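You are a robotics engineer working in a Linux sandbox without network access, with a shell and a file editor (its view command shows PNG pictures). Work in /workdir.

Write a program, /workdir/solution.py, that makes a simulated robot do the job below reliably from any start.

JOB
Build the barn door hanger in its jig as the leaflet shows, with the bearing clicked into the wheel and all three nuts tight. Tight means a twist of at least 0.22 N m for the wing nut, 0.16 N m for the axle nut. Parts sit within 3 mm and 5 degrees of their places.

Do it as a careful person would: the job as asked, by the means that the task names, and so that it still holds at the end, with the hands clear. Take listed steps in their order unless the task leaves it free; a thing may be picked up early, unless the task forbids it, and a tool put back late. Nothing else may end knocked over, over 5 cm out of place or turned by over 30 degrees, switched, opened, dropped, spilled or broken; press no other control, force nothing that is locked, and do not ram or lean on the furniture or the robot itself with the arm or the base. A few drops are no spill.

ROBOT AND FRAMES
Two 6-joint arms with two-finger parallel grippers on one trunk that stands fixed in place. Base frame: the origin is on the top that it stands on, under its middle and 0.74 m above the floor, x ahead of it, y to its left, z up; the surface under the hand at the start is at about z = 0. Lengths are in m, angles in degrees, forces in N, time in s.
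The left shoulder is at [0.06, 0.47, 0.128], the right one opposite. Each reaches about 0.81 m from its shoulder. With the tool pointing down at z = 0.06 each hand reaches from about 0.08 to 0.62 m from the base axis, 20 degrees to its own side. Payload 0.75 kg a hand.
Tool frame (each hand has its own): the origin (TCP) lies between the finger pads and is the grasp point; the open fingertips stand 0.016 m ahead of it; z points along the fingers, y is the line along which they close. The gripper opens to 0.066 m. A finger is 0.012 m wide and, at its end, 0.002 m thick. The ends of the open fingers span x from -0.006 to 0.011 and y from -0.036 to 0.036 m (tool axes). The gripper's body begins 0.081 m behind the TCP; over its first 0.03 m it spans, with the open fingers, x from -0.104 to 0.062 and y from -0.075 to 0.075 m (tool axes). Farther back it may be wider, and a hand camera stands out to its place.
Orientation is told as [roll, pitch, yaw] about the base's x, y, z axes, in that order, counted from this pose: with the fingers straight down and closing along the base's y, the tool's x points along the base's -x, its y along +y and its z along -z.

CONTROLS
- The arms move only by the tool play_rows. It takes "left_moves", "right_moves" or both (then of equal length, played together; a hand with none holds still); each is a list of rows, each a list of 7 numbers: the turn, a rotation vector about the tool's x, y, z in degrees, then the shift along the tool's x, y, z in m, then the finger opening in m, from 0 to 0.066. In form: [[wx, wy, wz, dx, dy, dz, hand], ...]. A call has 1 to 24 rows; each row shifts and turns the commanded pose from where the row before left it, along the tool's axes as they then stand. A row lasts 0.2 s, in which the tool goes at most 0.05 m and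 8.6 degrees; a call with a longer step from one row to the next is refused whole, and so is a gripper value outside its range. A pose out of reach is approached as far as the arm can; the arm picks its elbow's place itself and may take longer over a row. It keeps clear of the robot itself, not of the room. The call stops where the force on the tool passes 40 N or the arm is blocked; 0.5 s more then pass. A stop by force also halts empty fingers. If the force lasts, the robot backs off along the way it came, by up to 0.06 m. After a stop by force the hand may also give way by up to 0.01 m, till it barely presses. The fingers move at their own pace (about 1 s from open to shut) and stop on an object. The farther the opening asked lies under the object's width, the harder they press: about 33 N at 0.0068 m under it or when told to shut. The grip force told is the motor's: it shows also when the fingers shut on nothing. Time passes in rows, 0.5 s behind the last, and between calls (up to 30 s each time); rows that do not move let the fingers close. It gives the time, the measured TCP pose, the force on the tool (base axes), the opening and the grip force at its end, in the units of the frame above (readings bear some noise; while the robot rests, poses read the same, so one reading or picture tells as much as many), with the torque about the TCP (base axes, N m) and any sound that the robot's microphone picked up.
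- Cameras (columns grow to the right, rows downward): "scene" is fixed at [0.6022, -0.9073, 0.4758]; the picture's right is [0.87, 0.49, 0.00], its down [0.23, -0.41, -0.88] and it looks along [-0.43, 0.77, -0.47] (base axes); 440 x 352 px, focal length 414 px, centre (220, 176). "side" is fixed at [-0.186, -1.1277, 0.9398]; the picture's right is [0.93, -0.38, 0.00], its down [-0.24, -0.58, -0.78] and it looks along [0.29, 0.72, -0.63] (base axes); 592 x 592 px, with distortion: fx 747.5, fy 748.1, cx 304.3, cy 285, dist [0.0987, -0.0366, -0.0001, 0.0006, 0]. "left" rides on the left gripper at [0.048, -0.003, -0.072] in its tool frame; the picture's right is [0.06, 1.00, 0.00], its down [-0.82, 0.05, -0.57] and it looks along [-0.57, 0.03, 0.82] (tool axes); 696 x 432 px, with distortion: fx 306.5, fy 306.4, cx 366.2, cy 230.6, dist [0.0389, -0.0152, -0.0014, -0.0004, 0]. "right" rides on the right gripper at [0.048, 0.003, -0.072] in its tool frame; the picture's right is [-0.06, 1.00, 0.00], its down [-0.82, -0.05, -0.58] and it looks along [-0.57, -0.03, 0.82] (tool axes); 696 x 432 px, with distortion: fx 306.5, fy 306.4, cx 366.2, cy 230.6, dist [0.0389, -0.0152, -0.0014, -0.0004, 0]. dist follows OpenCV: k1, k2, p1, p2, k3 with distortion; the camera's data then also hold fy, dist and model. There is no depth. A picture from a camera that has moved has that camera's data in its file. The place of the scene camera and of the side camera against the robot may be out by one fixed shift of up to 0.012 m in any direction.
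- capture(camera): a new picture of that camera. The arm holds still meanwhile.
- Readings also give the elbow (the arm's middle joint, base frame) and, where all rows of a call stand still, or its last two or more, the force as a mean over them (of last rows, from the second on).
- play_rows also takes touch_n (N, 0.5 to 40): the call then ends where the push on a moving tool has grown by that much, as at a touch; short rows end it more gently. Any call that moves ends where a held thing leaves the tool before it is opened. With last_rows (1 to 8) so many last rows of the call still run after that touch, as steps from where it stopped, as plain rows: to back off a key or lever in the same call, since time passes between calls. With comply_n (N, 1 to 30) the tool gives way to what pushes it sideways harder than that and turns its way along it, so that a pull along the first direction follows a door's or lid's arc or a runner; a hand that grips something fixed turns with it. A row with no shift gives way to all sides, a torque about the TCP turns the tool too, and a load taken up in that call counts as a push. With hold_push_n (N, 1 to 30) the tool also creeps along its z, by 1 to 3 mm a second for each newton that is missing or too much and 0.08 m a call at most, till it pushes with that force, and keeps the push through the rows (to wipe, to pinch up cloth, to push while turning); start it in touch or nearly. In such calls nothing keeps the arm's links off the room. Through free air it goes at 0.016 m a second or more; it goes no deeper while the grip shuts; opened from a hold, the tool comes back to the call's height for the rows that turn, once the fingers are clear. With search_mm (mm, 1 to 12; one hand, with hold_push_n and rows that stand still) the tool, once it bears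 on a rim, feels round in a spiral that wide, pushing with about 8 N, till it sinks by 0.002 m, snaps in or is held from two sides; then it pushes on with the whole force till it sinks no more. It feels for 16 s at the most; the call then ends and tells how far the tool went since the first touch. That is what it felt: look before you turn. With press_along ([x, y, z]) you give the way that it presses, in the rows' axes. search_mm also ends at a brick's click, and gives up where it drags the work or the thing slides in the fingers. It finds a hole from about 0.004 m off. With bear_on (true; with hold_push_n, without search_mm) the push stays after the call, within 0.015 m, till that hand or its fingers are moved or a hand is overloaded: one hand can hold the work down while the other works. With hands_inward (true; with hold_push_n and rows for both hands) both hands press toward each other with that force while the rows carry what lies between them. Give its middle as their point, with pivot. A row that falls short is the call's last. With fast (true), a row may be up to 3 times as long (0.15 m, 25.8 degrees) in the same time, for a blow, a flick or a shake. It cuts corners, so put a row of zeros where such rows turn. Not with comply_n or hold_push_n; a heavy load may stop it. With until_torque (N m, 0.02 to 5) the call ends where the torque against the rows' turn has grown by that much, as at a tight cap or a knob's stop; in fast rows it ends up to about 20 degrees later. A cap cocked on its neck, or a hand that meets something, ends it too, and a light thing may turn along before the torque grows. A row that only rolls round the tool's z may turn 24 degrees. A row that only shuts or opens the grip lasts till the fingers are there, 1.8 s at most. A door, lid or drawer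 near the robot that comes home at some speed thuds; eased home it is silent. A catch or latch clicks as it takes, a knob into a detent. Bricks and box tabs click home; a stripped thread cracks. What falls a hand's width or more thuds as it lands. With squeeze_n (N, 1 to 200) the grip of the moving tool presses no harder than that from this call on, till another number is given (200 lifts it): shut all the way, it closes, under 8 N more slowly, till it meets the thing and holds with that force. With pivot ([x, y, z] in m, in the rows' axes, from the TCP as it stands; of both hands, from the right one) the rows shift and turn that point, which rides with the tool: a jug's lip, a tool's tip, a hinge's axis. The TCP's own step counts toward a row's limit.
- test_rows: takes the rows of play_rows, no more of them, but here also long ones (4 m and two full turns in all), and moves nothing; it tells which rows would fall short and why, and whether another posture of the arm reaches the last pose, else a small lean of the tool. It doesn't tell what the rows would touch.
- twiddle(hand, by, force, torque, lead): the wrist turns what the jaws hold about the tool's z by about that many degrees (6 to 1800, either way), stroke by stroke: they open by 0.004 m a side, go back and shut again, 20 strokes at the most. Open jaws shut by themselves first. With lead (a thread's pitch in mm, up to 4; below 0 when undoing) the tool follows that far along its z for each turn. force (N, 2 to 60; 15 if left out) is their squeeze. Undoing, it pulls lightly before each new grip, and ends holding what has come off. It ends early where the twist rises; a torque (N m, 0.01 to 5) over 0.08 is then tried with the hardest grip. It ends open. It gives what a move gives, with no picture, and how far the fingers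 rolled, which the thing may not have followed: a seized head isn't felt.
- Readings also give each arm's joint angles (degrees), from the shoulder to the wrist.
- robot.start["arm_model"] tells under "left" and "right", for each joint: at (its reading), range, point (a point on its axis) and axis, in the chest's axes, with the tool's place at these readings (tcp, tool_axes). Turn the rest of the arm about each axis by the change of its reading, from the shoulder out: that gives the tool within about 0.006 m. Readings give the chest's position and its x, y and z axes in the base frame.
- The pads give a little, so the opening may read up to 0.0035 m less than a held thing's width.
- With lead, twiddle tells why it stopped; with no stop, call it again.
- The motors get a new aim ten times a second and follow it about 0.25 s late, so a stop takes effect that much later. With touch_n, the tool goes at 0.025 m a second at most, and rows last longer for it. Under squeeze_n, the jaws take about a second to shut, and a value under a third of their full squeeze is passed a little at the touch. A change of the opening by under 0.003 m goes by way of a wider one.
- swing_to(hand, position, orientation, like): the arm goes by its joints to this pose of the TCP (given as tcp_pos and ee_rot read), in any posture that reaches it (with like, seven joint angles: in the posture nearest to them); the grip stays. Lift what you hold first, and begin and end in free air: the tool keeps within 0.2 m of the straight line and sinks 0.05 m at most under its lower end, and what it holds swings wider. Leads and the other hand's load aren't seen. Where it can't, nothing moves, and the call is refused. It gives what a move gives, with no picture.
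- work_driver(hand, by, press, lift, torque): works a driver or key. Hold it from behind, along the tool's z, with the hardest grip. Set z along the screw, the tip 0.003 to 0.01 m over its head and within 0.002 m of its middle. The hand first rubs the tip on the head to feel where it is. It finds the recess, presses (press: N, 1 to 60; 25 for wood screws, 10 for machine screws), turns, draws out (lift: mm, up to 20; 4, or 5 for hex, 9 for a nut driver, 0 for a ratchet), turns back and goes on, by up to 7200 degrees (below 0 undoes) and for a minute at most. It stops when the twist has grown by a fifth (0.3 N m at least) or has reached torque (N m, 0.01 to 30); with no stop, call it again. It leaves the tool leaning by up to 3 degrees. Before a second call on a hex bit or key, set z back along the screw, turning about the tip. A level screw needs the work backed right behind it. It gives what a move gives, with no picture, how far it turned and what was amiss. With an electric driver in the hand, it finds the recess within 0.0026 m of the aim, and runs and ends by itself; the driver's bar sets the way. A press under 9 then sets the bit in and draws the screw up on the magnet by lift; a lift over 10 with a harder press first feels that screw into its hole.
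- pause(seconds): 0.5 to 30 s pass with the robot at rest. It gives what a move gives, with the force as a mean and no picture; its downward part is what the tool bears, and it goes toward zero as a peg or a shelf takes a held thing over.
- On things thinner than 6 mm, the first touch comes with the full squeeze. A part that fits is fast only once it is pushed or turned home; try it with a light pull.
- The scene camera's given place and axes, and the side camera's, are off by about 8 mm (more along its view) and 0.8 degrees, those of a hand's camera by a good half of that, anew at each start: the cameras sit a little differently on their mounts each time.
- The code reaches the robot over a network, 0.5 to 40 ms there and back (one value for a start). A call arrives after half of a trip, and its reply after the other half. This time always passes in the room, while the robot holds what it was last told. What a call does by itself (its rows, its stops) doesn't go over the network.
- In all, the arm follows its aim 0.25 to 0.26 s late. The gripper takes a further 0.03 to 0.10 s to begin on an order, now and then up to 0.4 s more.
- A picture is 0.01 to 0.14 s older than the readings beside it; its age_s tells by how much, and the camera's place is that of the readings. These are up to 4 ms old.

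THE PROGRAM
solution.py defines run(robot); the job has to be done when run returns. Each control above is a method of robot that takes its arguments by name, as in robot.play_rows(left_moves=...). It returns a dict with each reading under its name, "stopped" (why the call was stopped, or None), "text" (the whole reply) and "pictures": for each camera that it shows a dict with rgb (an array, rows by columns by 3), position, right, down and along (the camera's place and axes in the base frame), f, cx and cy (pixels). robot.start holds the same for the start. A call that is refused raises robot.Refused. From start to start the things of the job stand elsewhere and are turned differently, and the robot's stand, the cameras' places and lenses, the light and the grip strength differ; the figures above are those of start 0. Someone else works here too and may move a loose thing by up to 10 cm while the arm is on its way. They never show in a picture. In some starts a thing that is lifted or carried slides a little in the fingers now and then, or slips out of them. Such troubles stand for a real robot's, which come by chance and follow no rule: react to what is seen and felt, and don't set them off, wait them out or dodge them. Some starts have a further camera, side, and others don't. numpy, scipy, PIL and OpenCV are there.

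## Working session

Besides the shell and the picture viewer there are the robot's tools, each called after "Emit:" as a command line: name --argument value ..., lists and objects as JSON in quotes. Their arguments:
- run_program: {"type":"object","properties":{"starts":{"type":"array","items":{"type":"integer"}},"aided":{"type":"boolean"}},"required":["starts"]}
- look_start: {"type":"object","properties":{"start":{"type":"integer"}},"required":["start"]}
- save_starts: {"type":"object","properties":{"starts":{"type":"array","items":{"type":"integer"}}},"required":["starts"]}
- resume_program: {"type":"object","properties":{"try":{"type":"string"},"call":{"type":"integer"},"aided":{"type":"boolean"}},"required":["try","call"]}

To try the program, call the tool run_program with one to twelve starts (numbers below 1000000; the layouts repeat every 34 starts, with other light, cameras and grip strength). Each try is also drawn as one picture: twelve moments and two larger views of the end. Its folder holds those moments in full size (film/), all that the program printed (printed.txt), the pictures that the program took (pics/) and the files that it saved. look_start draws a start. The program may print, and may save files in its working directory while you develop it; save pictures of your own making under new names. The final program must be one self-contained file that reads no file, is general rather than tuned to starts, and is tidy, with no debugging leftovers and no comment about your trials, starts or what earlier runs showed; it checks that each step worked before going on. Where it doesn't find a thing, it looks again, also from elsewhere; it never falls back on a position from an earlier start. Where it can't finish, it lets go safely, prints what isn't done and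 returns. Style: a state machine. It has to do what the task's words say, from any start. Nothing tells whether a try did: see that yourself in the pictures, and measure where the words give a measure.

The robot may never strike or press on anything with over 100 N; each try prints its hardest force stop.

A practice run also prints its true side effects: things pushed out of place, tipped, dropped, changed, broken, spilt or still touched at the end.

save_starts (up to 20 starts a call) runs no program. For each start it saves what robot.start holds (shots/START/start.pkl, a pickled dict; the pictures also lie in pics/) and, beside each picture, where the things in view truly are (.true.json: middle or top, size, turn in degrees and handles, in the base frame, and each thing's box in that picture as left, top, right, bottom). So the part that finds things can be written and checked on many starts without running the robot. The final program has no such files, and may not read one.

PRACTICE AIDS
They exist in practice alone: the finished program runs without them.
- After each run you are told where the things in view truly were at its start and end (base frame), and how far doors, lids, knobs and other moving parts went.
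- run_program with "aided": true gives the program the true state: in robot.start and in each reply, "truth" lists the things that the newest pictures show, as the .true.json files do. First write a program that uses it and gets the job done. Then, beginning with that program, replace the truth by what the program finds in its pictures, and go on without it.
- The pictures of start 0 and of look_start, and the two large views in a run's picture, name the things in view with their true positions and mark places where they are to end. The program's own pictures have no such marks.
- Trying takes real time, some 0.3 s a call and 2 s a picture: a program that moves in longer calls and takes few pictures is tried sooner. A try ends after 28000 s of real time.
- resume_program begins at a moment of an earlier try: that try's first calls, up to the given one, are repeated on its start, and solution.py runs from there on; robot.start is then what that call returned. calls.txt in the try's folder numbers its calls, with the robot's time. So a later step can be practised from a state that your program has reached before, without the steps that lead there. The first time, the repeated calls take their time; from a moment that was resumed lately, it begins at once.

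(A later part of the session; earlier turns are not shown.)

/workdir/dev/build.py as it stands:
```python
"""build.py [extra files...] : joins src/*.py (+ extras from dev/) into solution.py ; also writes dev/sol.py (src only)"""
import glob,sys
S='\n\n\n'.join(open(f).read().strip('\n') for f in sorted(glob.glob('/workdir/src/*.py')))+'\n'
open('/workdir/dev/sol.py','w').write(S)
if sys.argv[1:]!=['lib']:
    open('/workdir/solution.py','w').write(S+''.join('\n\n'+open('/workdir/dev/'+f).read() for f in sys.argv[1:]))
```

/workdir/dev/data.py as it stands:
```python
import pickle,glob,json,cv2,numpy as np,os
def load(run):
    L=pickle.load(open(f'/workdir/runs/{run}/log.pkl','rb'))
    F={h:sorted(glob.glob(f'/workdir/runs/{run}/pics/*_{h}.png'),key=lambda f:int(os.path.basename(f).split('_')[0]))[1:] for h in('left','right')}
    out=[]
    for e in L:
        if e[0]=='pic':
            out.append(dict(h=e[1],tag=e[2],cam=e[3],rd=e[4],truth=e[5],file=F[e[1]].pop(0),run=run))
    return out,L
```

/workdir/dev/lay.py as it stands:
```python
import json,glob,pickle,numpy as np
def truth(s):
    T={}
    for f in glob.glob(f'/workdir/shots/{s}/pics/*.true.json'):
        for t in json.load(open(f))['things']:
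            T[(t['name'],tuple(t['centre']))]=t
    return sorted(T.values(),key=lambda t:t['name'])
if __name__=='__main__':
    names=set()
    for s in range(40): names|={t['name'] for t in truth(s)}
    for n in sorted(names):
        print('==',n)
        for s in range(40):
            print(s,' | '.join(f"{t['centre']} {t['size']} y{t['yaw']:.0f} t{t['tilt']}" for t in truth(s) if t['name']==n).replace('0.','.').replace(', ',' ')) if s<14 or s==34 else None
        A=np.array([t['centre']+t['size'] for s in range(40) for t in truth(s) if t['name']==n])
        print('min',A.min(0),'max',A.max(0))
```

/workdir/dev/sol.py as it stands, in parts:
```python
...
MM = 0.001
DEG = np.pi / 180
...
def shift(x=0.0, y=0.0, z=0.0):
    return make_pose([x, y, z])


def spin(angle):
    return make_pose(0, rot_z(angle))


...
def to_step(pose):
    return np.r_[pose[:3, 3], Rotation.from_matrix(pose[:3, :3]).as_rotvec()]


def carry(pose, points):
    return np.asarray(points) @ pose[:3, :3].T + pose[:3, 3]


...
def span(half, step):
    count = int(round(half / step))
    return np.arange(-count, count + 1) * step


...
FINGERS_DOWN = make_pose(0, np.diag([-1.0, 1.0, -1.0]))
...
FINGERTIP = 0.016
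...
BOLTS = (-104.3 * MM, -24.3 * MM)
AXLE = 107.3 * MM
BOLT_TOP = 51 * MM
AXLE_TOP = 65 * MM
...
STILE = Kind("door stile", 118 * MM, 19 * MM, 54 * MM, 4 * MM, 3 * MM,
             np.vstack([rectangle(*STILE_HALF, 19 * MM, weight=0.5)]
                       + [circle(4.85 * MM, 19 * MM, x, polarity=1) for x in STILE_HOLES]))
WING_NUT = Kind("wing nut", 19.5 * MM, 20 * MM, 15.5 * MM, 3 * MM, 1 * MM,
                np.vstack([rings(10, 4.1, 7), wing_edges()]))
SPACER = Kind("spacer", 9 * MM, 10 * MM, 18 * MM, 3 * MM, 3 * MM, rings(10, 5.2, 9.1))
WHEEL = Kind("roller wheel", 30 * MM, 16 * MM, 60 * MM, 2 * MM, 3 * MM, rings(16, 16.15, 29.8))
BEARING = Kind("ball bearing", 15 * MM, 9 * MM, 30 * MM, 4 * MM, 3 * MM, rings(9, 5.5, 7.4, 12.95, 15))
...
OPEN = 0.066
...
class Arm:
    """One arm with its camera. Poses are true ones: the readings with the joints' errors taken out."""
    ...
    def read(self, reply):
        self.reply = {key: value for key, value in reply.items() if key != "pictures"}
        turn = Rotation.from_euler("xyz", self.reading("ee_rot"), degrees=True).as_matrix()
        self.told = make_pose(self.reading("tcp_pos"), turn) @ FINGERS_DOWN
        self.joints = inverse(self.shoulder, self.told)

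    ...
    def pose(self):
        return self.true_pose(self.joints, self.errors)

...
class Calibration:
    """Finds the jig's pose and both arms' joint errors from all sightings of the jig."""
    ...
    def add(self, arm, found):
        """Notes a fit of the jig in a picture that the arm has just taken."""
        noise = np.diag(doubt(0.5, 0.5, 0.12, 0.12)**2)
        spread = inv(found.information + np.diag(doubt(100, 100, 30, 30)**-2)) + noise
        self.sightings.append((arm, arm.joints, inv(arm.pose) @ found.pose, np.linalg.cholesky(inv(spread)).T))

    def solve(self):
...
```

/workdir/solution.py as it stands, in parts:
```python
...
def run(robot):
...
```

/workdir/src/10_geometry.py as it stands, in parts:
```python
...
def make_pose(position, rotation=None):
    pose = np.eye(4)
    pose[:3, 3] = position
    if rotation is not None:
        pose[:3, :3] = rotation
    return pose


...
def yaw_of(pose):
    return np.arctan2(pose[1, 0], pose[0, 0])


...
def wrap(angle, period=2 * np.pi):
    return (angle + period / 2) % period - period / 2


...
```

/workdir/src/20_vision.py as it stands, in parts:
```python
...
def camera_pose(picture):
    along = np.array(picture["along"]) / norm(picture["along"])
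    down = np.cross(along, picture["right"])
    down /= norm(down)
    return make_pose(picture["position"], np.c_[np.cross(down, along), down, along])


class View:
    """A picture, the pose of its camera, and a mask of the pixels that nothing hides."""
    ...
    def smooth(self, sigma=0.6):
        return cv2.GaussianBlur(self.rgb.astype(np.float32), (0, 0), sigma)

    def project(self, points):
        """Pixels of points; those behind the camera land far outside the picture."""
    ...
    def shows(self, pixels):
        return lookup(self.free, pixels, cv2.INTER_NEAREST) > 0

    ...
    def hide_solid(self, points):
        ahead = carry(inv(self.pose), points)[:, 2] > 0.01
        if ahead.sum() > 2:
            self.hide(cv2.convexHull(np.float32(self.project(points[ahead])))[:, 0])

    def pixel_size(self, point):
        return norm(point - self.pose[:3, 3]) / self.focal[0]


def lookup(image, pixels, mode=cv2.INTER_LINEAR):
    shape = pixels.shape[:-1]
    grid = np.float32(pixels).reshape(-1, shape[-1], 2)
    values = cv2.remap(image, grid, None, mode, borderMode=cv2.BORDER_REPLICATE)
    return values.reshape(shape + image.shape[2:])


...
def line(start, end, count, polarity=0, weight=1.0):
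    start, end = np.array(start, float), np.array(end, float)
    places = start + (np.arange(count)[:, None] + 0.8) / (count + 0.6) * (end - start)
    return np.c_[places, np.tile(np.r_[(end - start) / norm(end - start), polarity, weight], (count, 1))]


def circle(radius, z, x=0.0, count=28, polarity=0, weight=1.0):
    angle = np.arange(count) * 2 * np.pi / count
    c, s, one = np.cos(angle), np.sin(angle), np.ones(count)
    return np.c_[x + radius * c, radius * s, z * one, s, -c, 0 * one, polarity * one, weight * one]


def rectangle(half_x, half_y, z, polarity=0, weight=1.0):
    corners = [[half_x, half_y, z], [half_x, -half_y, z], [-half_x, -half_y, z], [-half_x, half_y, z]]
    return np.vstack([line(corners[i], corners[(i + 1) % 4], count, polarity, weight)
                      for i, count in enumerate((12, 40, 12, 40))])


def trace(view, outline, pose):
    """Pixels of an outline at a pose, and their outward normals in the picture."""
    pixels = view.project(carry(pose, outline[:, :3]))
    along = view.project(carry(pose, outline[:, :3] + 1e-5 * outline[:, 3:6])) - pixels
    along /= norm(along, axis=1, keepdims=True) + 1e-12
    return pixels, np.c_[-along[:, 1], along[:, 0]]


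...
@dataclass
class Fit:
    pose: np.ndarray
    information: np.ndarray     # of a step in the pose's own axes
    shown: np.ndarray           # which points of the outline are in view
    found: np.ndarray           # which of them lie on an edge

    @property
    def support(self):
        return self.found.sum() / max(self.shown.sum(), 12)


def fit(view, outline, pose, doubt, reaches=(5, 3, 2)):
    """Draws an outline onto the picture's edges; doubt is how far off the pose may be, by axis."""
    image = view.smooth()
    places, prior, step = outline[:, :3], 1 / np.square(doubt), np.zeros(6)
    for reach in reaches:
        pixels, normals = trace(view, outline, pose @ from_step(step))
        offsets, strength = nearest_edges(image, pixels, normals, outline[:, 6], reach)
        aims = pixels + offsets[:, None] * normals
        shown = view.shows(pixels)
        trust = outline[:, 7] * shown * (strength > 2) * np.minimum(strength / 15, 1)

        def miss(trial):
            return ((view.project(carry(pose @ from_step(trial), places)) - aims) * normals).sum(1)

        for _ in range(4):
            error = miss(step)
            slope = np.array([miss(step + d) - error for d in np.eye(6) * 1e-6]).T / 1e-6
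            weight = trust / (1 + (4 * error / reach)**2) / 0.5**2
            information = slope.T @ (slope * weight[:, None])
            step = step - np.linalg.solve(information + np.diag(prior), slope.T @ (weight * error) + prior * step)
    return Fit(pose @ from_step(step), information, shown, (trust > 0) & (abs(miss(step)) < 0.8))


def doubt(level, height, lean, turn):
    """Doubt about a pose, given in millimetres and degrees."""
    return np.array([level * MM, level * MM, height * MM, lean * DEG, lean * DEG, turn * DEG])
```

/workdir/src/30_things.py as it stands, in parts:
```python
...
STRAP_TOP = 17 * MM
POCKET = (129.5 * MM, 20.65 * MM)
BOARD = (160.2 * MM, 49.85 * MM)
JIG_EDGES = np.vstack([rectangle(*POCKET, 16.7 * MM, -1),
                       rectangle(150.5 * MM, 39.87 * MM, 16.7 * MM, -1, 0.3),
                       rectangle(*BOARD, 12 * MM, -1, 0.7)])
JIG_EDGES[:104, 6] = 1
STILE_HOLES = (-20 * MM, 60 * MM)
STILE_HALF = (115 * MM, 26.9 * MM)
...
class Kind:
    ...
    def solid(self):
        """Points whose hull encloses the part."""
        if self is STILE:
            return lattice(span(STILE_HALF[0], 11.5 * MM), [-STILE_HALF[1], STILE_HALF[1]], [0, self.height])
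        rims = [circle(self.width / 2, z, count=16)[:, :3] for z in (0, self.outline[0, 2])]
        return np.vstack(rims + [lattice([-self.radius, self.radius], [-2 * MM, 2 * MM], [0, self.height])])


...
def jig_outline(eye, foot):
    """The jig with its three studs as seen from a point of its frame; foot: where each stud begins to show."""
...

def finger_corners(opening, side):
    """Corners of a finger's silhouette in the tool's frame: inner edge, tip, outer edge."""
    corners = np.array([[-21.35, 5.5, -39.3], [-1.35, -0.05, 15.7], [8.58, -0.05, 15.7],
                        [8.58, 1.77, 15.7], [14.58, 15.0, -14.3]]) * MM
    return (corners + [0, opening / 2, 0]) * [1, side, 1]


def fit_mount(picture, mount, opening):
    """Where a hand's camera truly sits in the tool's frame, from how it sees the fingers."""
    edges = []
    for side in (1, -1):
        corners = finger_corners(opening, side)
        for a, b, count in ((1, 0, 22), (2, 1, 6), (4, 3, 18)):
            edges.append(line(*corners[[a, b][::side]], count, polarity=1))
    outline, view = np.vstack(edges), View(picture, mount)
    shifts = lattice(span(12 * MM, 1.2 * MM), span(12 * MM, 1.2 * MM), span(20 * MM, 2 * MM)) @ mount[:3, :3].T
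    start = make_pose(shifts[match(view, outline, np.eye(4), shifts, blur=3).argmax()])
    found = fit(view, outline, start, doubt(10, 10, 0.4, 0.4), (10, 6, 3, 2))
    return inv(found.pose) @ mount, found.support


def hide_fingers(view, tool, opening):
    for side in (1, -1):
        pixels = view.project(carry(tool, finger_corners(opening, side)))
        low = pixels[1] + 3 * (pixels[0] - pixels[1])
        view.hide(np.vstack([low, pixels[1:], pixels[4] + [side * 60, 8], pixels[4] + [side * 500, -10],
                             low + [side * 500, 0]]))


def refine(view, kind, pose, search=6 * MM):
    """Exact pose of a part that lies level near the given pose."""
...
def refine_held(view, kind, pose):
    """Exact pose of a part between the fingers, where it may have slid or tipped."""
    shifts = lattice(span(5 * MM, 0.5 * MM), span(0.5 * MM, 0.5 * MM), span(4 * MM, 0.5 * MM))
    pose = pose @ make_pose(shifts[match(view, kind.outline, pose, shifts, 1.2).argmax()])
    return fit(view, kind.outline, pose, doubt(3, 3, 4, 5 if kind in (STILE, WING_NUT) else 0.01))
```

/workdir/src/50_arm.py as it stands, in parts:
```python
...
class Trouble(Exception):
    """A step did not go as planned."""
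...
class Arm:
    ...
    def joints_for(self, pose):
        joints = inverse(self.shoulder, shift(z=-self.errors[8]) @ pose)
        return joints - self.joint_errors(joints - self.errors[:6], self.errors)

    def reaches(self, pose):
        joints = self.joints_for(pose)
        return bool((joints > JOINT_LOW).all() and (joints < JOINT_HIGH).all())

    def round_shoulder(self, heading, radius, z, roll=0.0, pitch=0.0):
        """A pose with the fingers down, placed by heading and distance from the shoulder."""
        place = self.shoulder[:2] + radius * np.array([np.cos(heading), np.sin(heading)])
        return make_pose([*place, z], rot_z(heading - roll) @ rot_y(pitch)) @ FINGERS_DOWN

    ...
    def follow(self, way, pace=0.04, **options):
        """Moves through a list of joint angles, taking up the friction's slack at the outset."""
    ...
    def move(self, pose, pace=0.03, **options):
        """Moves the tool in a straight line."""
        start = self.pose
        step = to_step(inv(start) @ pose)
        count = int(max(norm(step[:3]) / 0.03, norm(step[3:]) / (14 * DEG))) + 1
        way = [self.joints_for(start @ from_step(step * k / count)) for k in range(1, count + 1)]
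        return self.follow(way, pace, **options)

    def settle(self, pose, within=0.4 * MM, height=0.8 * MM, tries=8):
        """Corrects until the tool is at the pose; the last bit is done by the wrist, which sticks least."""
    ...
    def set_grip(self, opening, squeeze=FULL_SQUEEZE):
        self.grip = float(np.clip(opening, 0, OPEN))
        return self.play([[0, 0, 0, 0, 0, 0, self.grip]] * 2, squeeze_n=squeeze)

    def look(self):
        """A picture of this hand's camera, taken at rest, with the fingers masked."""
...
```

View /workdir/dev/m.png

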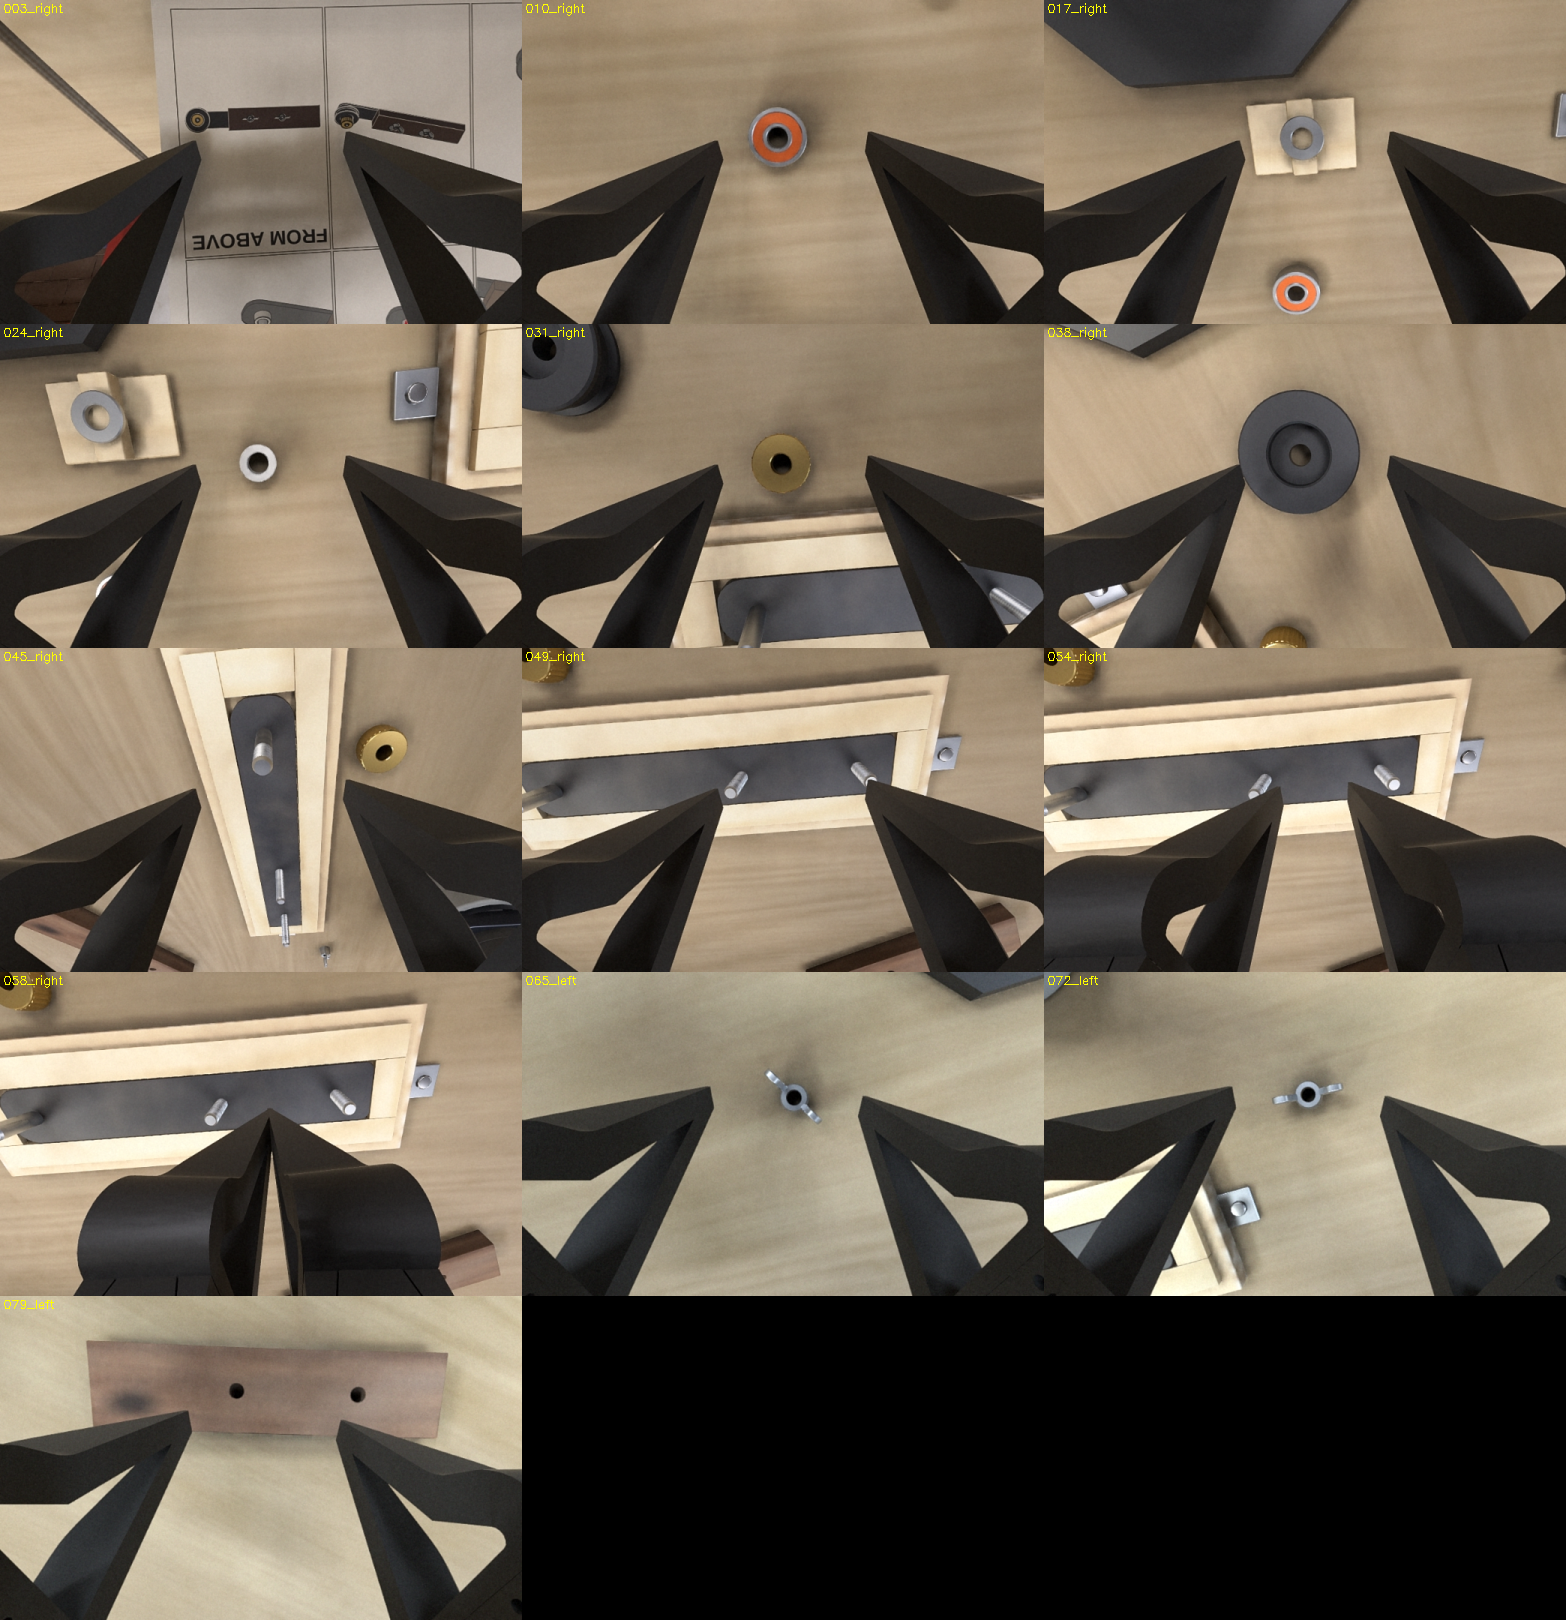

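```bash
cd /workdir && python3 - <<'E'
import re
f='src/20_vision.py';s=open(f).read()
s=s.replace("return pixels, np.c_[-along[:, 1], along[:, 0]]","return pixels, np.c_[along[:, 1], -along[:, 0]]")
s=s.replace('''    def pixel_size(self, point):''','''    def plan(self, pose, half_x, half_y, step):
        """The picture laid onto a pose's x-y plane (rows along y), and which cells of it are in view."""
        x, y = np.meshgrid(span(half_x, step), span(half_y, step))
        pixels = self.project(carry(pose, np.stack([x, y, 0 * x], -1)))
        blur = max(0.4, 0.4 * step / self.pixel_size(pose[:3, 3]))
        return lookup(self.smooth(blur), pixels), self.shows(pixels)

    def pixel_size(self, point):''')
open(f,'w').write(s)
f='src/30_things.py';s=open(f).read()
s=s.replace("line(*corners[[a, b][::side]], count, polarity=1)","line(*corners[[b, a][::side]], count, polarity=1)")
s=s.replace("rectangle(*POCKET, 16.7 * MM, -1),","rectangle(*POCKET, 16.7 * MM, 1),").replace("JIG_EDGES[:104, 6] = 1\n","")
s=s.replace('''def finger_corners(''','''def align_jig(view, jig, bench, search=50 * MM, turn=6 * DEG):
    """Rough pose of the empty jig in a picture: a dark strap in a pale frame."""
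    step, half = 2 * MM, BOARD
    x, y = np.meshgrid(span(half[0], step), span(half[1], step))
    pocket = np.float32((abs(x) < POCKET[0]) & (abs(y) < POCKET[1]))
    best = (-np.inf, jig)
    for angle in span(turn, 1 * DEG):
        turned = jig @ spin(angle)
        colour, shown = view.plan(turned @ shift(z=STRAP_TOP), half[0] + search, half[1] + search, step)
        shade = np.clip(np.log((colour.mean(-1) + 1) / bench), -0.6, 0.3)
        score = (cv2.matchTemplate(np.float32((-shade - 0.2) * shown), pocket, cv2.TM_CCORR)
                 + cv2.matchTemplate(np.float32((shade - 0.1) * shown), 1 - pocket, cv2.TM_CCORR))
        row, column = np.array(np.unravel_index(score.argmax(), score.shape)) - np.array(score.shape) // 2
        best = max(best, (score.max(), turned @ shift(column * step, row * step)), key=lambda pair: pair[0])
    return best[1]


def fit_jig(view, jig, foot=(STRAP_TOP,) * 3):
    """Exact pose of the jig in a picture, from one that is right to a few millimetres."""
    pocket = fit(view, JIG_EDGES[:104], jig, doubt(6, 8, 2.5, 1.5), (14, 11, 8, 6))
    outline = jig_outline(carry(inv(pocket.pose), view.pose[:3, 3]), foot)
    return fit(view, outline, pocket.pose, doubt(6, 8, 3, 2), (7, 5, 4, 3, 2, 2))


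def finger_corners(''')
open(f,'w').write(s)
E
cat > dev/off.py <<'E'
"""offline helpers"""
import sys,pickle,glob,json,os,time
sys.path.insert(0,'/workdir/dev')
os.system('python3 /workdir/dev/build.py lib')
from sol import *
import data
np.set_printoptions(precision=2,suppress=True,linewidth=170)
class Fake:
    def __init__(s,n): s.start=pickle.load(open(f'/workdir/shots/{n}/start.pkl','rb'))
def arms_for(n):
    R=Fake(n);A={}
    for h in('left','right'):
        a=A[h]=Arm(R,h);p=R.start['pictures'][h]
        a.mount,_=fit_mount(p,inv(a.told)@camera_pose(p),a.opening)
    return A
def view_of(a,p):
    a.read(p['rd']);v=View(dict(p['cam'],rgb=cv2.imread(p['file'])[...,::-1]),a.pose@a.mount);hide_fingers(v,a.pose,a.opening);return v
def draw(v,*items,sc=1):
    im=v.rgb[...,::-1].copy();im[v.free==0]=im[v.free==0]*[1,.7,.7]+[30,0,0]
    im=cv2.resize(im,None,fx=sc,fy=sc,interpolation=cv2.INTER_CUBIC)
    for o,f in items:
        for u,s,k in zip(v.project(carry(f.pose,o[:,:3])),f.shown,f.found):
            if s: cv2.circle(im,tuple(np.int32(((u+.5)*sc-.5)*16)),16 if sc<2 else 16,(0,255,0) if k else (0,0,255),-1,shift=4)
    return im
def sheet(ims,nc,sc=1,name='/workdir/dev/m.png'):
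    H=max(i.shape[0] for i in ims);W=max(i.shape[1] for i in ims);M=np.zeros((-(-len(ims)//nc)*H,nc*W,3),np.uint8)
    for k,i in enumerate(ims): M[k//nc*H:k//nc*H+i.shape[0],k%nc*W:k%nc*W+i.shape[1]]=i
    cv2.imwrite(name,cv2.resize(M,None,fx=sc,fy=sc,interpolation=cv2.INTER_AREA if sc<=1 else cv2.INTER_CUBIC))
E
cat > dev/t_cal.py <<'E'
from off import *
ims=[]
for run in('007_start1','008_start29','008_start19','008_start33'):
    P,_=data.load(run);A=arms_for(int(run.split('start')[1]))
    t=[t for p in P for t in p['truth'] if t['name']=='hanger strap'][0];J=shift(*t['centre'][:2])@spin(t['yaw']*DEG)
    C=Calibration(list(A.values()),J);t0=time.time();sup=[]
    for p in P:
        if p['tag']=='finger': continue
        a=A[p['h']];v=view_of(a,p)
        if v.shows(v.project(carry(C.jig,JIG_EDGES[:,:3]))).mean()<.3: continue
        f=fit_jig(v,align_jig(v,C.jig,np.median(v.rgb[:170].mean(-1))))
        sup.append(f.support)
        if f.support>.6: C.add(a,f);e=C.solve()
        if len(sup)%12==1:
            f.shown=f.shown[:312];f.found=f.found[:312];ims.append(draw(v,(JIG_EDGES,f)))
    print(run,time.time()-t0,len(sup),np.array(sup),e,to_step(inv(J)@C.jig)*[1e3,1e3,0,0,0,57.3],sep='\n')
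    for a in A.values(): print(a.errors/np.r_[[DEG]*8,MM])
sheet(ims[:6],3,.7)
E
python3 dev/t_cal.py
```

```text
007_start1
9.465408563613892
45
[0.89 0.84 0.78 0.8  0.87 0.81 0.86 0.81 0.82 0.85 0.73 0.74 0.74 0.75 0.73 0.76 0.74 0.72 0.76 0.77 0.65 0.76 0.72 0.81 0.84 0.77 0.88 0.83 0.85 0.78 0.82 0.82 0.72
 0.78 0.78 0.86 0.81 0.83 0.8  0.81 0.8  0.8  0.79 0.8  0.79]
[1.34 1.41 1.44 1.14 1.03 1.32 0.92 0.85 1.2  1.85 1.7  2.07 1.3  0.95 0.64 0.94 0.65 0.85 0.47 0.61 0.56 0.57 0.41 1.39 0.84 1.98 0.55 1.   0.59 1.55 1.58 1.51 0.49
 0.82 0.95 1.54 0.64 0.65 0.72 0.68 0.69 0.34 0.36 0.57 0.66]
[ 0.96 -2.42  0.    0.    0.   -0.17]
[ 0.65 -0.29  0.45 -1.8   0.73  3.75  0.05 -0.21 -1.32]
[-0.74 -0.3  -0.2   1.    1.74  0.14  0.12  0.05 -2.22]
008_start29
4.930552005767822
26
[0.78 0.8  0.82 0.74 0.74 0.89 0.77 0.77 0.77 0.85 0.8  0.85 0.85 0.76 0.73 0.81 0.81 0.76 0.61 0.72 0.66 0.71 0.74 0.79 0.72 0.73]
[1.13 1.12 1.12 0.92 1.32 0.96 1.25 0.61 0.49 1.   1.07 0.93 1.58 1.25 1.03 0.92 1.13 0.95 6.64 0.79 1.39 1.2  1.63 1.07 1.47 0.59]
[ 0.93  0.59  0.    0.    0.   -0.21]
[-0.01  0.04  0.37  0.11  0.04 -0.87  0.11 -0.21 -0.65]
[-0.51 -1.29  0.18  2.39 -0.62  1.23  0.36  0.25 -2.14]
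008_start19
6.67967677116394
36
[0.8  0.69 0.71 0.74 0.77 0.64 0.7  0.71 0.62 0.65 0.69 0.72 0.78 0.88 0.81 0.73 0.85 0.78 0.79 0.77 0.84 0.79 0.8  0.81 0.87 0.84 0.87 0.83 0.89 0.9  0.91 0.91 0.92
 0.9  0.91 0.92]
[3.44 1.32 2.34 1.52 1.98 8.66 1.27 1.38 1.92 1.15 3.33 2.65 2.12 2.75 2.04 2.45 2.16 1.71 1.53 2.11 2.41 2.31 1.64 1.21 0.34 2.17 0.87 1.34 0.79 0.86 0.94 0.96 0.76
 0.84 0.76 0.82]
[ 1.41 -0.23  0.    0.    0.   -0.73]
[-0.96  0.52 -0.34  0.51 -2.11  1.87 -0.18  0.01 -3.57]
[-0.74 -0.76 -0.08  0.27  0.39  0.46  0.27  0.43 -1.09]
008_start33
6.4895710945129395
45
[0.51 0.78 0.85 0.82 0.86 0.91 0.77 0.87 0.88 0.78 0.77 0.74 0.78 0.8  0.82 0.76 0.78 0.82 0.83 0.79 0.81 0.81 0.36 0.02 0.36 0.   0.47 0.44 0.45 0.38 0.28 0.25 0.33
 0.43 0.32 0.33 0.45 0.46 0.45 0.49 0.48 0.48 0.48 0.51 0.49]
[1.28 0.97 7.42 1.09 1.4  0.34 1.25 1.67 1.25 0.97 1.7  1.41 0.91 0.8  0.44 0.46 0.72 0.37 0.71 0.33 0.52]
[-10.    25.55   0.     0.     0.     2.05]
[ 0.    0.59 -0.09  6.03 -2.03 -0.55 -0.15 -0.18 -0.88]
[0. 0. 0. 0. 0. 0. 0. 0. 0.]
```

View /workdir/dev/m.png

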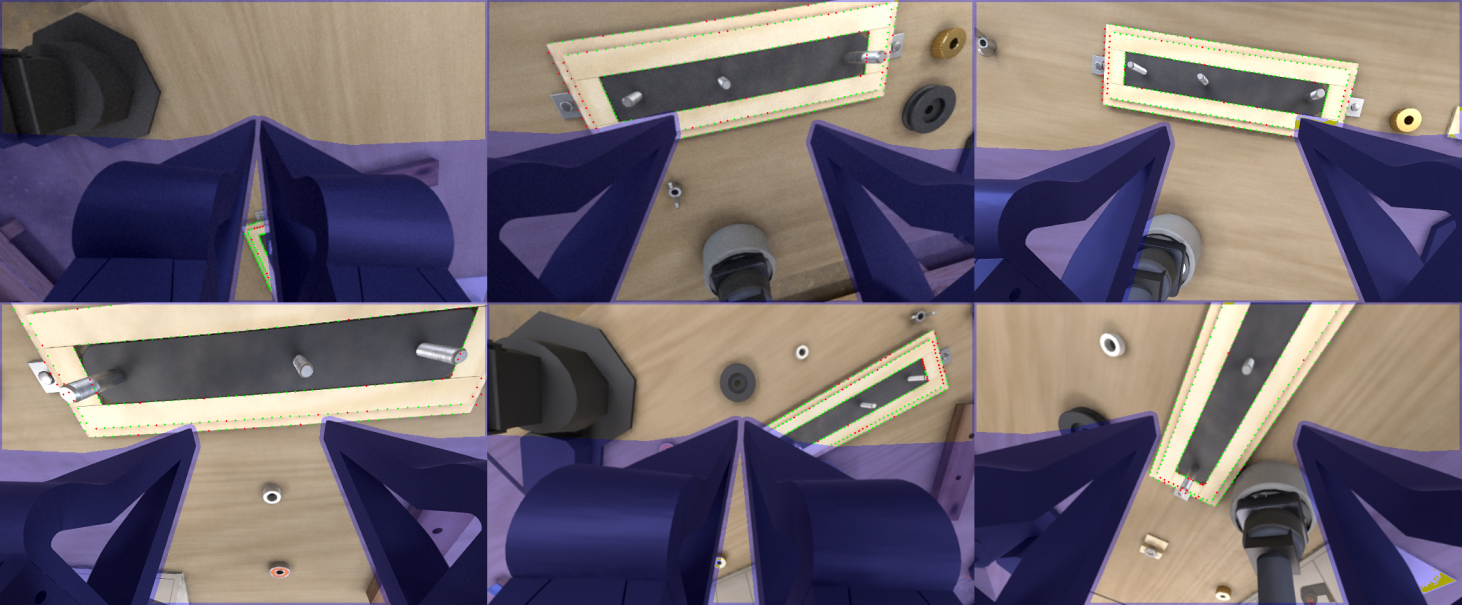

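```bash
cd /workdir && cat > dev/h.py <<'E'
import pickle,os,sys,time,traceback
np.set_printoptions(precision=2,suppress=True,linewidth=200)
LOGF=open('log.txt','a',buffering=1)
N=[0];TRUTH={};PICS=[]
def note(*a): print(N[0],'#',*a,file=LOGF)
def mm(T): return np.r_[T[:3,3]*1e3]
def st(T): return to_step(T)*np.r_[[1e3]*3,[1/DEG]*3]
class Spy:
    def __init__(s,r):
        s.r=r;s.start=r.start;s.Refused=r.Refused;s.see(r.start)
    def __getstate__(s): return {}
    def __setstate__(s,d): pass
    def see(s,R):
        T={}
        for t in R.get('truth') or []: T.setdefault(t['name'],[]).append(t)
        TRUTH.update(T)
    def __getattr__(s,name):
        if name.startswith('_'): raise AttributeError(name)
        def call(**k):
            N[0]+=1
            R=getattr(s.r,name)(**k)
            f=sys._getframe(1);W=[]
            while f and f.f_code.co_name not in('run','main'): W.append(f.f_code.co_name);f=f.f_back
            W='<'.join([w for w in W if w not in('play','follow')][:3])
            h=k.get('hand') or k.get('camera') or ('left' if 'left_moves' in k else 'right')
            if name=='capture':
                s.see(R);p=dict(R['pictures'][h]);p.pop('rgb');PICS.append((N[0],h,p,s.__dict__.get('last')));return R
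            ex={a:b for a,b in R.items() if not a.startswith(('left_','right_','chest','text','truth','clock','pictures','stops so')) and 'allow' not in a and b}
            o={a:b for a,b in k.items() if not a.endswith('moves') and a!='hand'}
            if 'clock' in R:
                s.last={a:b for a,b in R.items() if a not in('text','truth','pictures')}
                g=lambda n:np.array(R[f'{h}_{n}']);j=lambda v,p:' '.join(f'{x:.{p}f}' for x in v)
                print(N[0],f"{R['clock']:.0f}s",h[0],W,name if name!='play_rows' else len(k[h+'_moves']),'|',j(g('tcp_pos')*1e3,1),'|',j(g('ee_rot'),1),'|F',j(g('contact_force'),0),'|T %.2f'%g('wrist_torque')[2],'|g %.1f %.0f'%(g('opening')*1e3,g('finger_force')),o or '',ex or '',file=LOGF)
            else: print(N[0],W,name,ex,file=LOGF)
            return R
        return call
def show(v,*items,tag=''):
    sc=2;im=cv2.resize(v.rgb[...,::-1],None,fx=sc,fy=sc,interpolation=cv2.INTER_CUBIC)
    for f in items:
        for u,s,k in zip(v.project(carry(f.pose,f.outline[:,:3])),f.shown,f.found):
            if s: cv2.circle(im,tuple(int(x) for x in ((u+.5)*sc-.5)*16),14,(0,255,0) if k else (0,0,255),-1,shift=4)
    os.makedirs('ov',exist_ok=True);cv2.imwrite(f'ov/{N[0]:04d}{tag}.jpg',im)
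def true_pose(name,i=0):
    t=TRUTH[name][i];return shift(*t['centre'][:2],t['foot_top_z'][0])@spin(t['yaw']*DEG)
def tell(*names):
    for n in names:
        for t in TRUTH.get(n,[]): note('TRUE',n,t['centre'],t['foot_top_z'],'yaw',t['yaw'],'tilt',t['tilt'])
def save(job,tag):
    os.makedirs('ck',exist_ok=True);pickle.dump((job,TRUTH),open(f'ck/{N[0]}.pkl','wb'));note('CHECKPOINT',tag)
def restore(robot,run,n):
    job,T=pickle.load(open(f'/workdir/runs/{run}/ck/{n}.pkl','rb'));TRUTH.update(T);N[0]=n;job.robot=robot
    for a in job.arms: a.robot=robot
    return job
START=int(os.getcwd().split('start')[-1].split('_')[0]) if 'start' in os.getcwd() else -1
sys.modules.setdefault(__name__,type(sys)(__name__))
def run(robot):
    sys.modules[__name__].__dict__.update(globals())
    try: main(Spy(robot))
    except Exception: traceback.print_exc(file=LOGF);traceback.print_exc(limit=-2)
    finally: pickle.dump(PICS,open('pics.pkl','wb'))
E
python3 - <<'E'
f='/workdir/src/20_vision.py';s=open(f).read()
s=s.replace("class Fit:\n    pose","class Fit:\n    outline: np.ndarray\n    pose").replace("return Fit(pose @","return Fit(outline, pose @")
open(f,'w').write(s)
E
cat > dev/x.py <<'E'
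STUD=[(BOLTS[0],BOLT_TOP),(BOLTS[1],BOLT_TOP),(AXLE,AXLE_TOP)]
class X:
    def __init__(s,robot):
        s.robot=robot;s.arms=s.L,s.R=[Arm(robot,h) for h in('left','right')]
        for a in s.arms:
            p=robot.start['pictures'][a.side];a.mount,_=fit_mount(p,inv(a.told)@camera_pose(p),a.opening)
        J=true_pose('hanger strap');J[2,3]=0;s.cal=Calibration(s.arms,J);s.foot=[STRAP_TOP]*3;s.placed=[]
        s.where={n:[true_pose(n,i) for i in range(len(T))] for n,T in TRUTH.items()}
    def head(s,a,T): d=T[:2,3]-a.shoulder[:2];return np.arctan2(d[1],d[0])
    def park(s,a):
        s.up(a,.14)
        a.follow([a.joints_for(a.round_shoulder(s.head(a,a.pose),.28,.32)),a.joints_for(a.round_shoulder(-10*DEG*a.inward,.25,.32))])
    def up(s,a,z):
        T=a.pose
        if T[2,3]<z-.005: a.move(shift(z=z-T[2,3])@T)
    def go(s,a,T,z=.12):
        s.up(a,z);W=[shift(z=max(0,z-T[2,3]))@T,T]
        r=a.follow([a.joints_for(w) for w in W])
        if r: raise Trouble(r)
    def calib(s,a,x):
        a.grip=OPEN;first=True
        for dx,z,roll in((0,.2,-70),(0,.2,70),(x,.12,0),(x,.11,-90)):
            P=s.cal.jig@shift(dx if dx else x/2,0,z);T=make_pose(P[:3,3])@spin(s.head(a,P)+roll*DEG*a.inward)@FINGERS_DOWN@shift(-.02)
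            if not a.reaches(T): note('skip');continue
            s.go(a,T,.1);v=a.look();f=fit_jig(v,align_jig(v,s.cal.jig,np.median(v.rgb[:170].mean(-1))));show(v,f)
            if f.support>.55: s.cal.add(a,f);e=s.cal.solve();note('cal',f.support,e,a.errors/np.r_[[DEG]*8,MM])
    def grasp(s,kind,P,yaw): return make_pose(P[:3,3]+[0,0,kind.tip+FINGERTIP])@spin(yaw)@FINGERS_DOWN@shift(-kind.ahead)
    def pick(s,a,kind,P,yaw=None,rel=None,squeeze=200):
        def Y(P):
            if rel is not None: return yaw+wrap(yaw_of(P)+rel-yaw,np.pi)
            return yaw
        if yaw is None: yaw=s.head(a,P)
        a.grip=OPEN;s.go(a,shift(z=.04)@s.grasp(kind,P,Y(P)))
        v=a.look();f=refine(v,kind,P,.014);show(v,f);note('hover',kind.name,f.support,st(inv(P)@f.pose));P=f.pose
        a.grip=min(OPEN,kind.width+.016);a.settle(shift(z=kind.height-kind.tip+.004)@s.grasp(kind,P,Y(P)),1*MM,2*MM)
        v=a.look();f=refine(v,kind,P,.003);show(v,f);note('low',f.support,st(inv(P)@f.pose));P=f.pose
        G=s.grasp(kind,P,Y(P));a.settle(shift(z=kind.height-kind.tip+.002)@G,.7*MM,2*MM);ok=a.settle(G,.6*MM)
        hold=inv(a.pose)@P;note('settled',ok,st(inv(G)@a.pose))
        a.set_grip(0,squeeze);note('opening',a.opening);a.move(shift(z=.04)@a.pose,.02)
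        hold[1,3]=0;v=a.look();f=refine_held(v,kind,a.pose@hold);show(v,f);s.hold=inv(a.pose)@f.pose;s.kind=kind
        note('held',f.support,mm(hold),mm(s.hold),st(inv(hold)@s.hold));tell(kind.name)
    def sight(s,a,held=True):
        v=a.look();F=[]
        if held:
            f=refine_held(v,s.kind,a.pose@s.hold);h=inv(a.pose)@f.pose;note('held',f.support,st(inv(s.hold)@h));s.hold=h;F.append(f)
            v.hide_solid(carry(f.pose,s.kind.solid()))
        keep=v.free.copy()
        f=fit_jig(v,s.cal.jig,s.foot);note('jig',f.support,f.shown.sum(),st(inv(s.cal.jig)@f.pose));F.append(f)
        return v,F,f.pose
    def tool_for(s,p,yaw):
        """tool pose with the held part's origin at p, upright"""
        T=make_pose(p)@spin(yaw)@FINGERS_DOWN;Q=T@s.hold
        return make_pose(p)@spin(yaw_of(Q))@inv(s.hold)
    def aim(s,a,i,yaw=None):
        x,top=STUD[i];S=s.cal.jig@shift(x,0,top)
        if yaw is None: yaw=s.head(a,S)
        s.go(a,s.tool_for(S[:3,3]+[0,0,.008],yaw)@shift(-s.kind.radius-.008))
        v,F,J=s.sight(a);S1=J@shift(x,0,top)
        o=jig_outline(carry(inv(J),v.pose[:3,3]),[s.foot[k] if k==i else 1 for k in range(3)])[312:]
        f=fit(v,o,J,doubt(1.5,.05,.01,.01),(4,3,2));show(v,*F,f);d=inv(J)@f.pose;note('stud',f.support,st(d));S=f.pose@shift(x,0,top)
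        T=s.tool_for(S[:3,3]+[0,0,.003],yaw);ok=a.settle(T,.3*MM,1*MM);note('settled',ok,st(inv(T)@a.pose))
        v,F,J=s.sight(a);show(v,*F);S2=J@d@shift(x,0,top);note('stud1-2',mm(S2)-mm(S),'part-stud',mm(a.pose@s.hold)-mm(S))
        s.S=S;return S
    def lower(s,a,z,step=.003):
        T=a.pose;z0=(T@s.hold)[2,3]
        for k in range(1,4):
            a.move(shift(z=-step*k)@T,.002);note('down',mm(a.pose@s.hold)-mm(s.S),a.push)
        r=a.move(shift(z=z-z0)@T,.004,touch_n=6);note('down',r,mm(a.pose@s.hold)-mm(s.S),mm(a.pose@s.hold)[2],a.push)
    def leave(s,a):
        a.set_grip(min(OPEN,s.kind.width+.01));s.up(a,.10);a.grip=OPEN;a.move(a.pose@shift(-.02));v=a.look();show(v);tell(s.kind.name,'hanger strap')
E
cat > dev/e1.py <<'E'
def main(robot):
    s=X(robot)
    if START==0:
        a=s.R;s.park(s.L);s.calib(a,AXLE);save(s,'cal')
        for kind,z in((SPACER,.015),(WHEEL,.025),(BEARING,.032)):
            s.pick(a,kind,s.where[kind.name][0],yaw=90*DEG);save(s,'picked')
            s.aim(a,2);save(s,'aimed');s.lower(a,z);s.leave(a);s.foot[2]=z+kind.height+.003;save(s,'placed')
    else:
        a=s.L;s.park(s.R);s.calib(a,-.09);save(s,'cal')
        s.pick(a,STILE,s.where[STILE.name][0],rel=90*DEG);save(s,'picked')
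        C=lambda J,z:J@shift(-.0843,0,z)@inv(s.hold)
        note(a.joints_for(C(s.cal.jig,.06))/DEG)
        s.go(a,C(s.cal.jig,.065)@shift(-.04));v,F,J=s.sight(a);show(v,*F)
        ok=a.settle(C(J,.054),.4*MM,1*MM);note(ok,st(inv(C(J,.054))@a.pose));v,F,J2=s.sight(a);show(v,*F);s.S=J@shift(-.0843,0,.051);save(s,'aimed')
        s.lower(a,.015);s.leave(a);s.foot[:2]=[.036]*2;save(s,'placed')
        s.pick(a,WING_NUT,s.where['wing nut'][0],rel=0);save(s,'picked')
E
python3 dev/build.py h.py x.py e1.py; python3 - <<'E'
import sys;sys.path.insert(0,'/workdir/dev')
from lay import truth
for t in truth(34):print(t['name'],t['centre'],t['yaw'])
E
```

```text
axle nut [0.115, -0.185, 0.007] -89.0
ball bearing [0.291, -0.438, 0.005] -31.0
door stile [0.427, 0.069, 0.01] 115.0
hanger strap [0.195, -0.099, 0.039] -90.0
leaflet [0.52, -0.419, 0.133] -96.0
roller wheel [0.051, -0.293, 0.008] -180.0
spacer [0.222, -0.354, 0.005] -58.0
washer [0.195, -0.425, 0.015] -90.0
wing nut [0.184, 0.324, 0.01] 31.0
wing nut [0.139, 0.135, 0.01] -94.0
```

Emit:
run_program --starts '[0,34]' --aided true

```text
start 0: the program crashed; ended at 0 s after 0 calls; force stops 0; side effects: none; picture: runs/010_start0/film.png
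truly, at the start (base frame, m): door stile middle [0.427, 0.069, 0.01], turned 115.0 degrees; spacer middle [0.222, -0.354, 0.005], turned -58.0 degrees; roller wheel middle [0.051, -0.293, 0.008], turned -180.0 degrees; washer middle [0.195, -0.425, 0.015], turned -90.0 degrees; wing nut middle [0.184, 0.324, 0.01], turned 31.0 degrees; wing nut middle [0.139, 0.135, 0.01], turned -94.0 degrees; ball bearing middle [0.291, -0.438, 0.005], turned -31.0 degrees; axle nut middle [0.115, -0.185, 0.007], turned -89.0 degrees; hanger strap middle [0.195, -0.099, 0.039], turned -90.0 degrees; leaflet middle [0.52, -0.419, 0.133], turned -96.0 degrees
truly, at the end (base frame, m): door stile middle [0.427, 0.069, 0.01], turned 115.0 degrees; spacer middle [0.222, -0.354, 0.005], turned -58.0 degrees; roller wheel middle [0.051, -0.293, 0.008], turned -180.0 degrees; washer middle [0.195, -0.425, 0.015], turned -90.0 degrees; wing nut middle [0.184, 0.324, 0.01], turned 31.0 degrees; wing nut middle [0.139, 0.135, 0.01], turned -94.0 degrees; ball bearing middle [0.291, -0.438, 0.005], turned -31.0 degrees; axle nut middle [0.115, -0.185, 0.007], turned -89.0 degrees; hanger strap middle [0.195, -0.099, 0.039], turned -90.0 degrees; leaflet middle [0.52, -0.419, 0.133], turned -96.0 degrees
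Traceback (most recent call last):
  File "solution.py", line 674, in run
    sys.modules[__name__].__dict__.update(globals())
    ~~~~~~~~~~~^^^^^^^^^^
KeyError: '<run_path>'

start 34: the program crashed; ended at 0 s after 0 calls; force stops 0; side effects: none; picture: runs/010_start34/film.png
truly, at the start (base frame, m): door stile middle [0.427, 0.069, 0.01], turned 115.0 degrees; spacer middle [0.222, -0.354, 0.005], turned -58.0 degrees; roller wheel middle [0.051, -0.293, 0.008], turned -180.0 degrees; washer middle [0.195, -0.425, 0.015], turned -90.0 degrees; wing nut middle [0.184, 0.324, 0.01], turned 31.0 degrees; wing nut middle [0.139, 0.135, 0.01], turned -94.0 degrees; ball bearing middle [0.291, -0.438, 0.005], turned -31.0 degrees; axle nut middle [0.115, -0.185, 0.007], turned -89.0 degrees; hanger strap middle [0.195, -0.099, 0.039], turned -90.0 degrees; leaflet middle [0.52, -0.419, 0.133], turned -96.0 degrees
truly, at the end (base frame, m): door stile middle [0.427, 0.069, 0.01], turned 115.0 degrees; spacer middle [0.222, -0.354, 0.005], turned -58.0 degrees; roller wheel middle [0.051, -0.293, 0.008], turned -180.0 degrees; washer middle [0.195, -0.425, 0.015], turned -90.0 degrees; wing nut middle [0.184, 0.324, 0.01], turned 31.0 degrees; wing nut middle [0.139, 0.135, 0.01], turned -94.0 degrees; ball bearing middle [0.291, -0.438, 0.005], turned -31.0 degrees; axle nut middle [0.115, -0.185, 0.007], turned -89.0 degrees; hanger strap middle [0.195, -0.099, 0.039], turned -90.0 degrees; leaflet middle [0.52, -0.419, 0.133], turned -96.0 degrees
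Traceback (most recent call last):
  File "solution.py", line 674, in run
    sys.modules[__name__].__dict__.update(globals())
    ~~~~~~~~~~~^^^^^^^^^^
KeyError: '<run_path>'
```

Emit:
run_program --starts '[0,34]' --aided true

```text
start 0: the program ran to its end; ended at 124 s after 142 calls; force stops 0; side effects: none; picture: runs/011_start0/film.png
truly, at the start (base frame, m): door stile middle [0.427, 0.069, 0.01], turned 115.0 degrees; spacer middle [0.222, -0.354, 0.005], turned -58.0 degrees; roller wheel middle [0.051, -0.293, 0.008], turned -180.0 degrees; washer middle [0.195, -0.425, 0.015], turned -90.0 degrees; wing nut middle [0.184, 0.324, 0.01], turned 31.0 degrees; wing nut middle [0.139, 0.135, 0.01], turned -94.0 degrees; ball bearing middle [0.291, -0.438, 0.005], turned -31.0 degrees; axle nut middle [0.115, -0.185, 0.007], turned -89.0 degrees; hanger strap middle [0.195, -0.099, 0.039], turned -90.0 degrees; leaflet middle [0.52, -0.419, 0.133], turned -96.0 degrees
truly, at the end (base frame, m): door stile middle [0.427, 0.069, 0.01], turned 115.0 degrees; spacer middle [0.243, -0.304, 0.005], turned -59.0 degrees; roller wheel middle [0.195, -0.207, 0.025], turned 150.0 degrees; washer middle [0.195, -0.425, 0.015], turned -90.0 degrees; wing nut middle [0.184, 0.324, 0.01], turned 31.0 degrees; wing nut middle [0.139, 0.135, 0.01], turned -94.0 degrees; ball bearing middle [0.195, -0.207, 0.032], turned -43.0 degrees; axle nut middle [0.115, -0.185, 0.007], turned -89.0 degrees; hanger strap middle [0.195, -0.1, 0.039], turned -90.0 degrees; leaflet middle [0.52, -0.419, 0.133], turned -96.0 degrees

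start 34: the program ran to its end; ended at 28 s after 29 calls; force stops 0; side effects: none; picture: runs/011_start34/film.png
truly, at the start (base frame, m): door stile middle [0.427, 0.069, 0.01], turned 115.0 degrees; spacer middle [0.222, -0.354, 0.005], turned -58.0 degrees; roller wheel middle [0.051, -0.293, 0.008], turned -180.0 degrees; washer middle [0.195, -0.425, 0.015], turned -90.0 degrees; wing nut middle [0.184, 0.324, 0.01], turned 31.0 degrees; wing nut middle [0.139, 0.135, 0.01], turned -94.0 degrees; ball bearing middle [0.291, -0.438, 0.005], turned -31.0 degrees; axle nut middle [0.115, -0.185, 0.007], turned -89.0 degrees; hanger strap middle [0.195, -0.099, 0.039], turned -90.0 degrees; leaflet middle [0.52, -0.419, 0.133], turned -96.0 degrees
truly, at the end (base frame, m): door stile middle [0.336, 0.035, 0.01], turned 99.0 degrees; spacer middle [0.222, -0.354, 0.005], turned -58.0 degrees; roller wheel middle [0.051, -0.293, 0.008], turned -180.0 degrees; washer middle [0.195, -0.425, 0.015], turned -90.0 degrees; wing nut middle [0.184, 0.324, 0.01], turned 31.0 degrees; wing nut middle [0.139, 0.135, 0.01], turned -94.0 degrees; ball bearing middle [0.291, -0.438, 0.005], turned -31.0 degrees; axle nut middle [0.115, -0.185, 0.007], turned -89.0 degrees; hanger strap middle [0.195, -0.099, 0.039], turned -90.0 degrees; leaflet middle [0.52, -0.419, 0.133], turned -96.0 degrees
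Traceback (most recent call last):
Refused: row 1 steps farther than a row can; nothing moved
```

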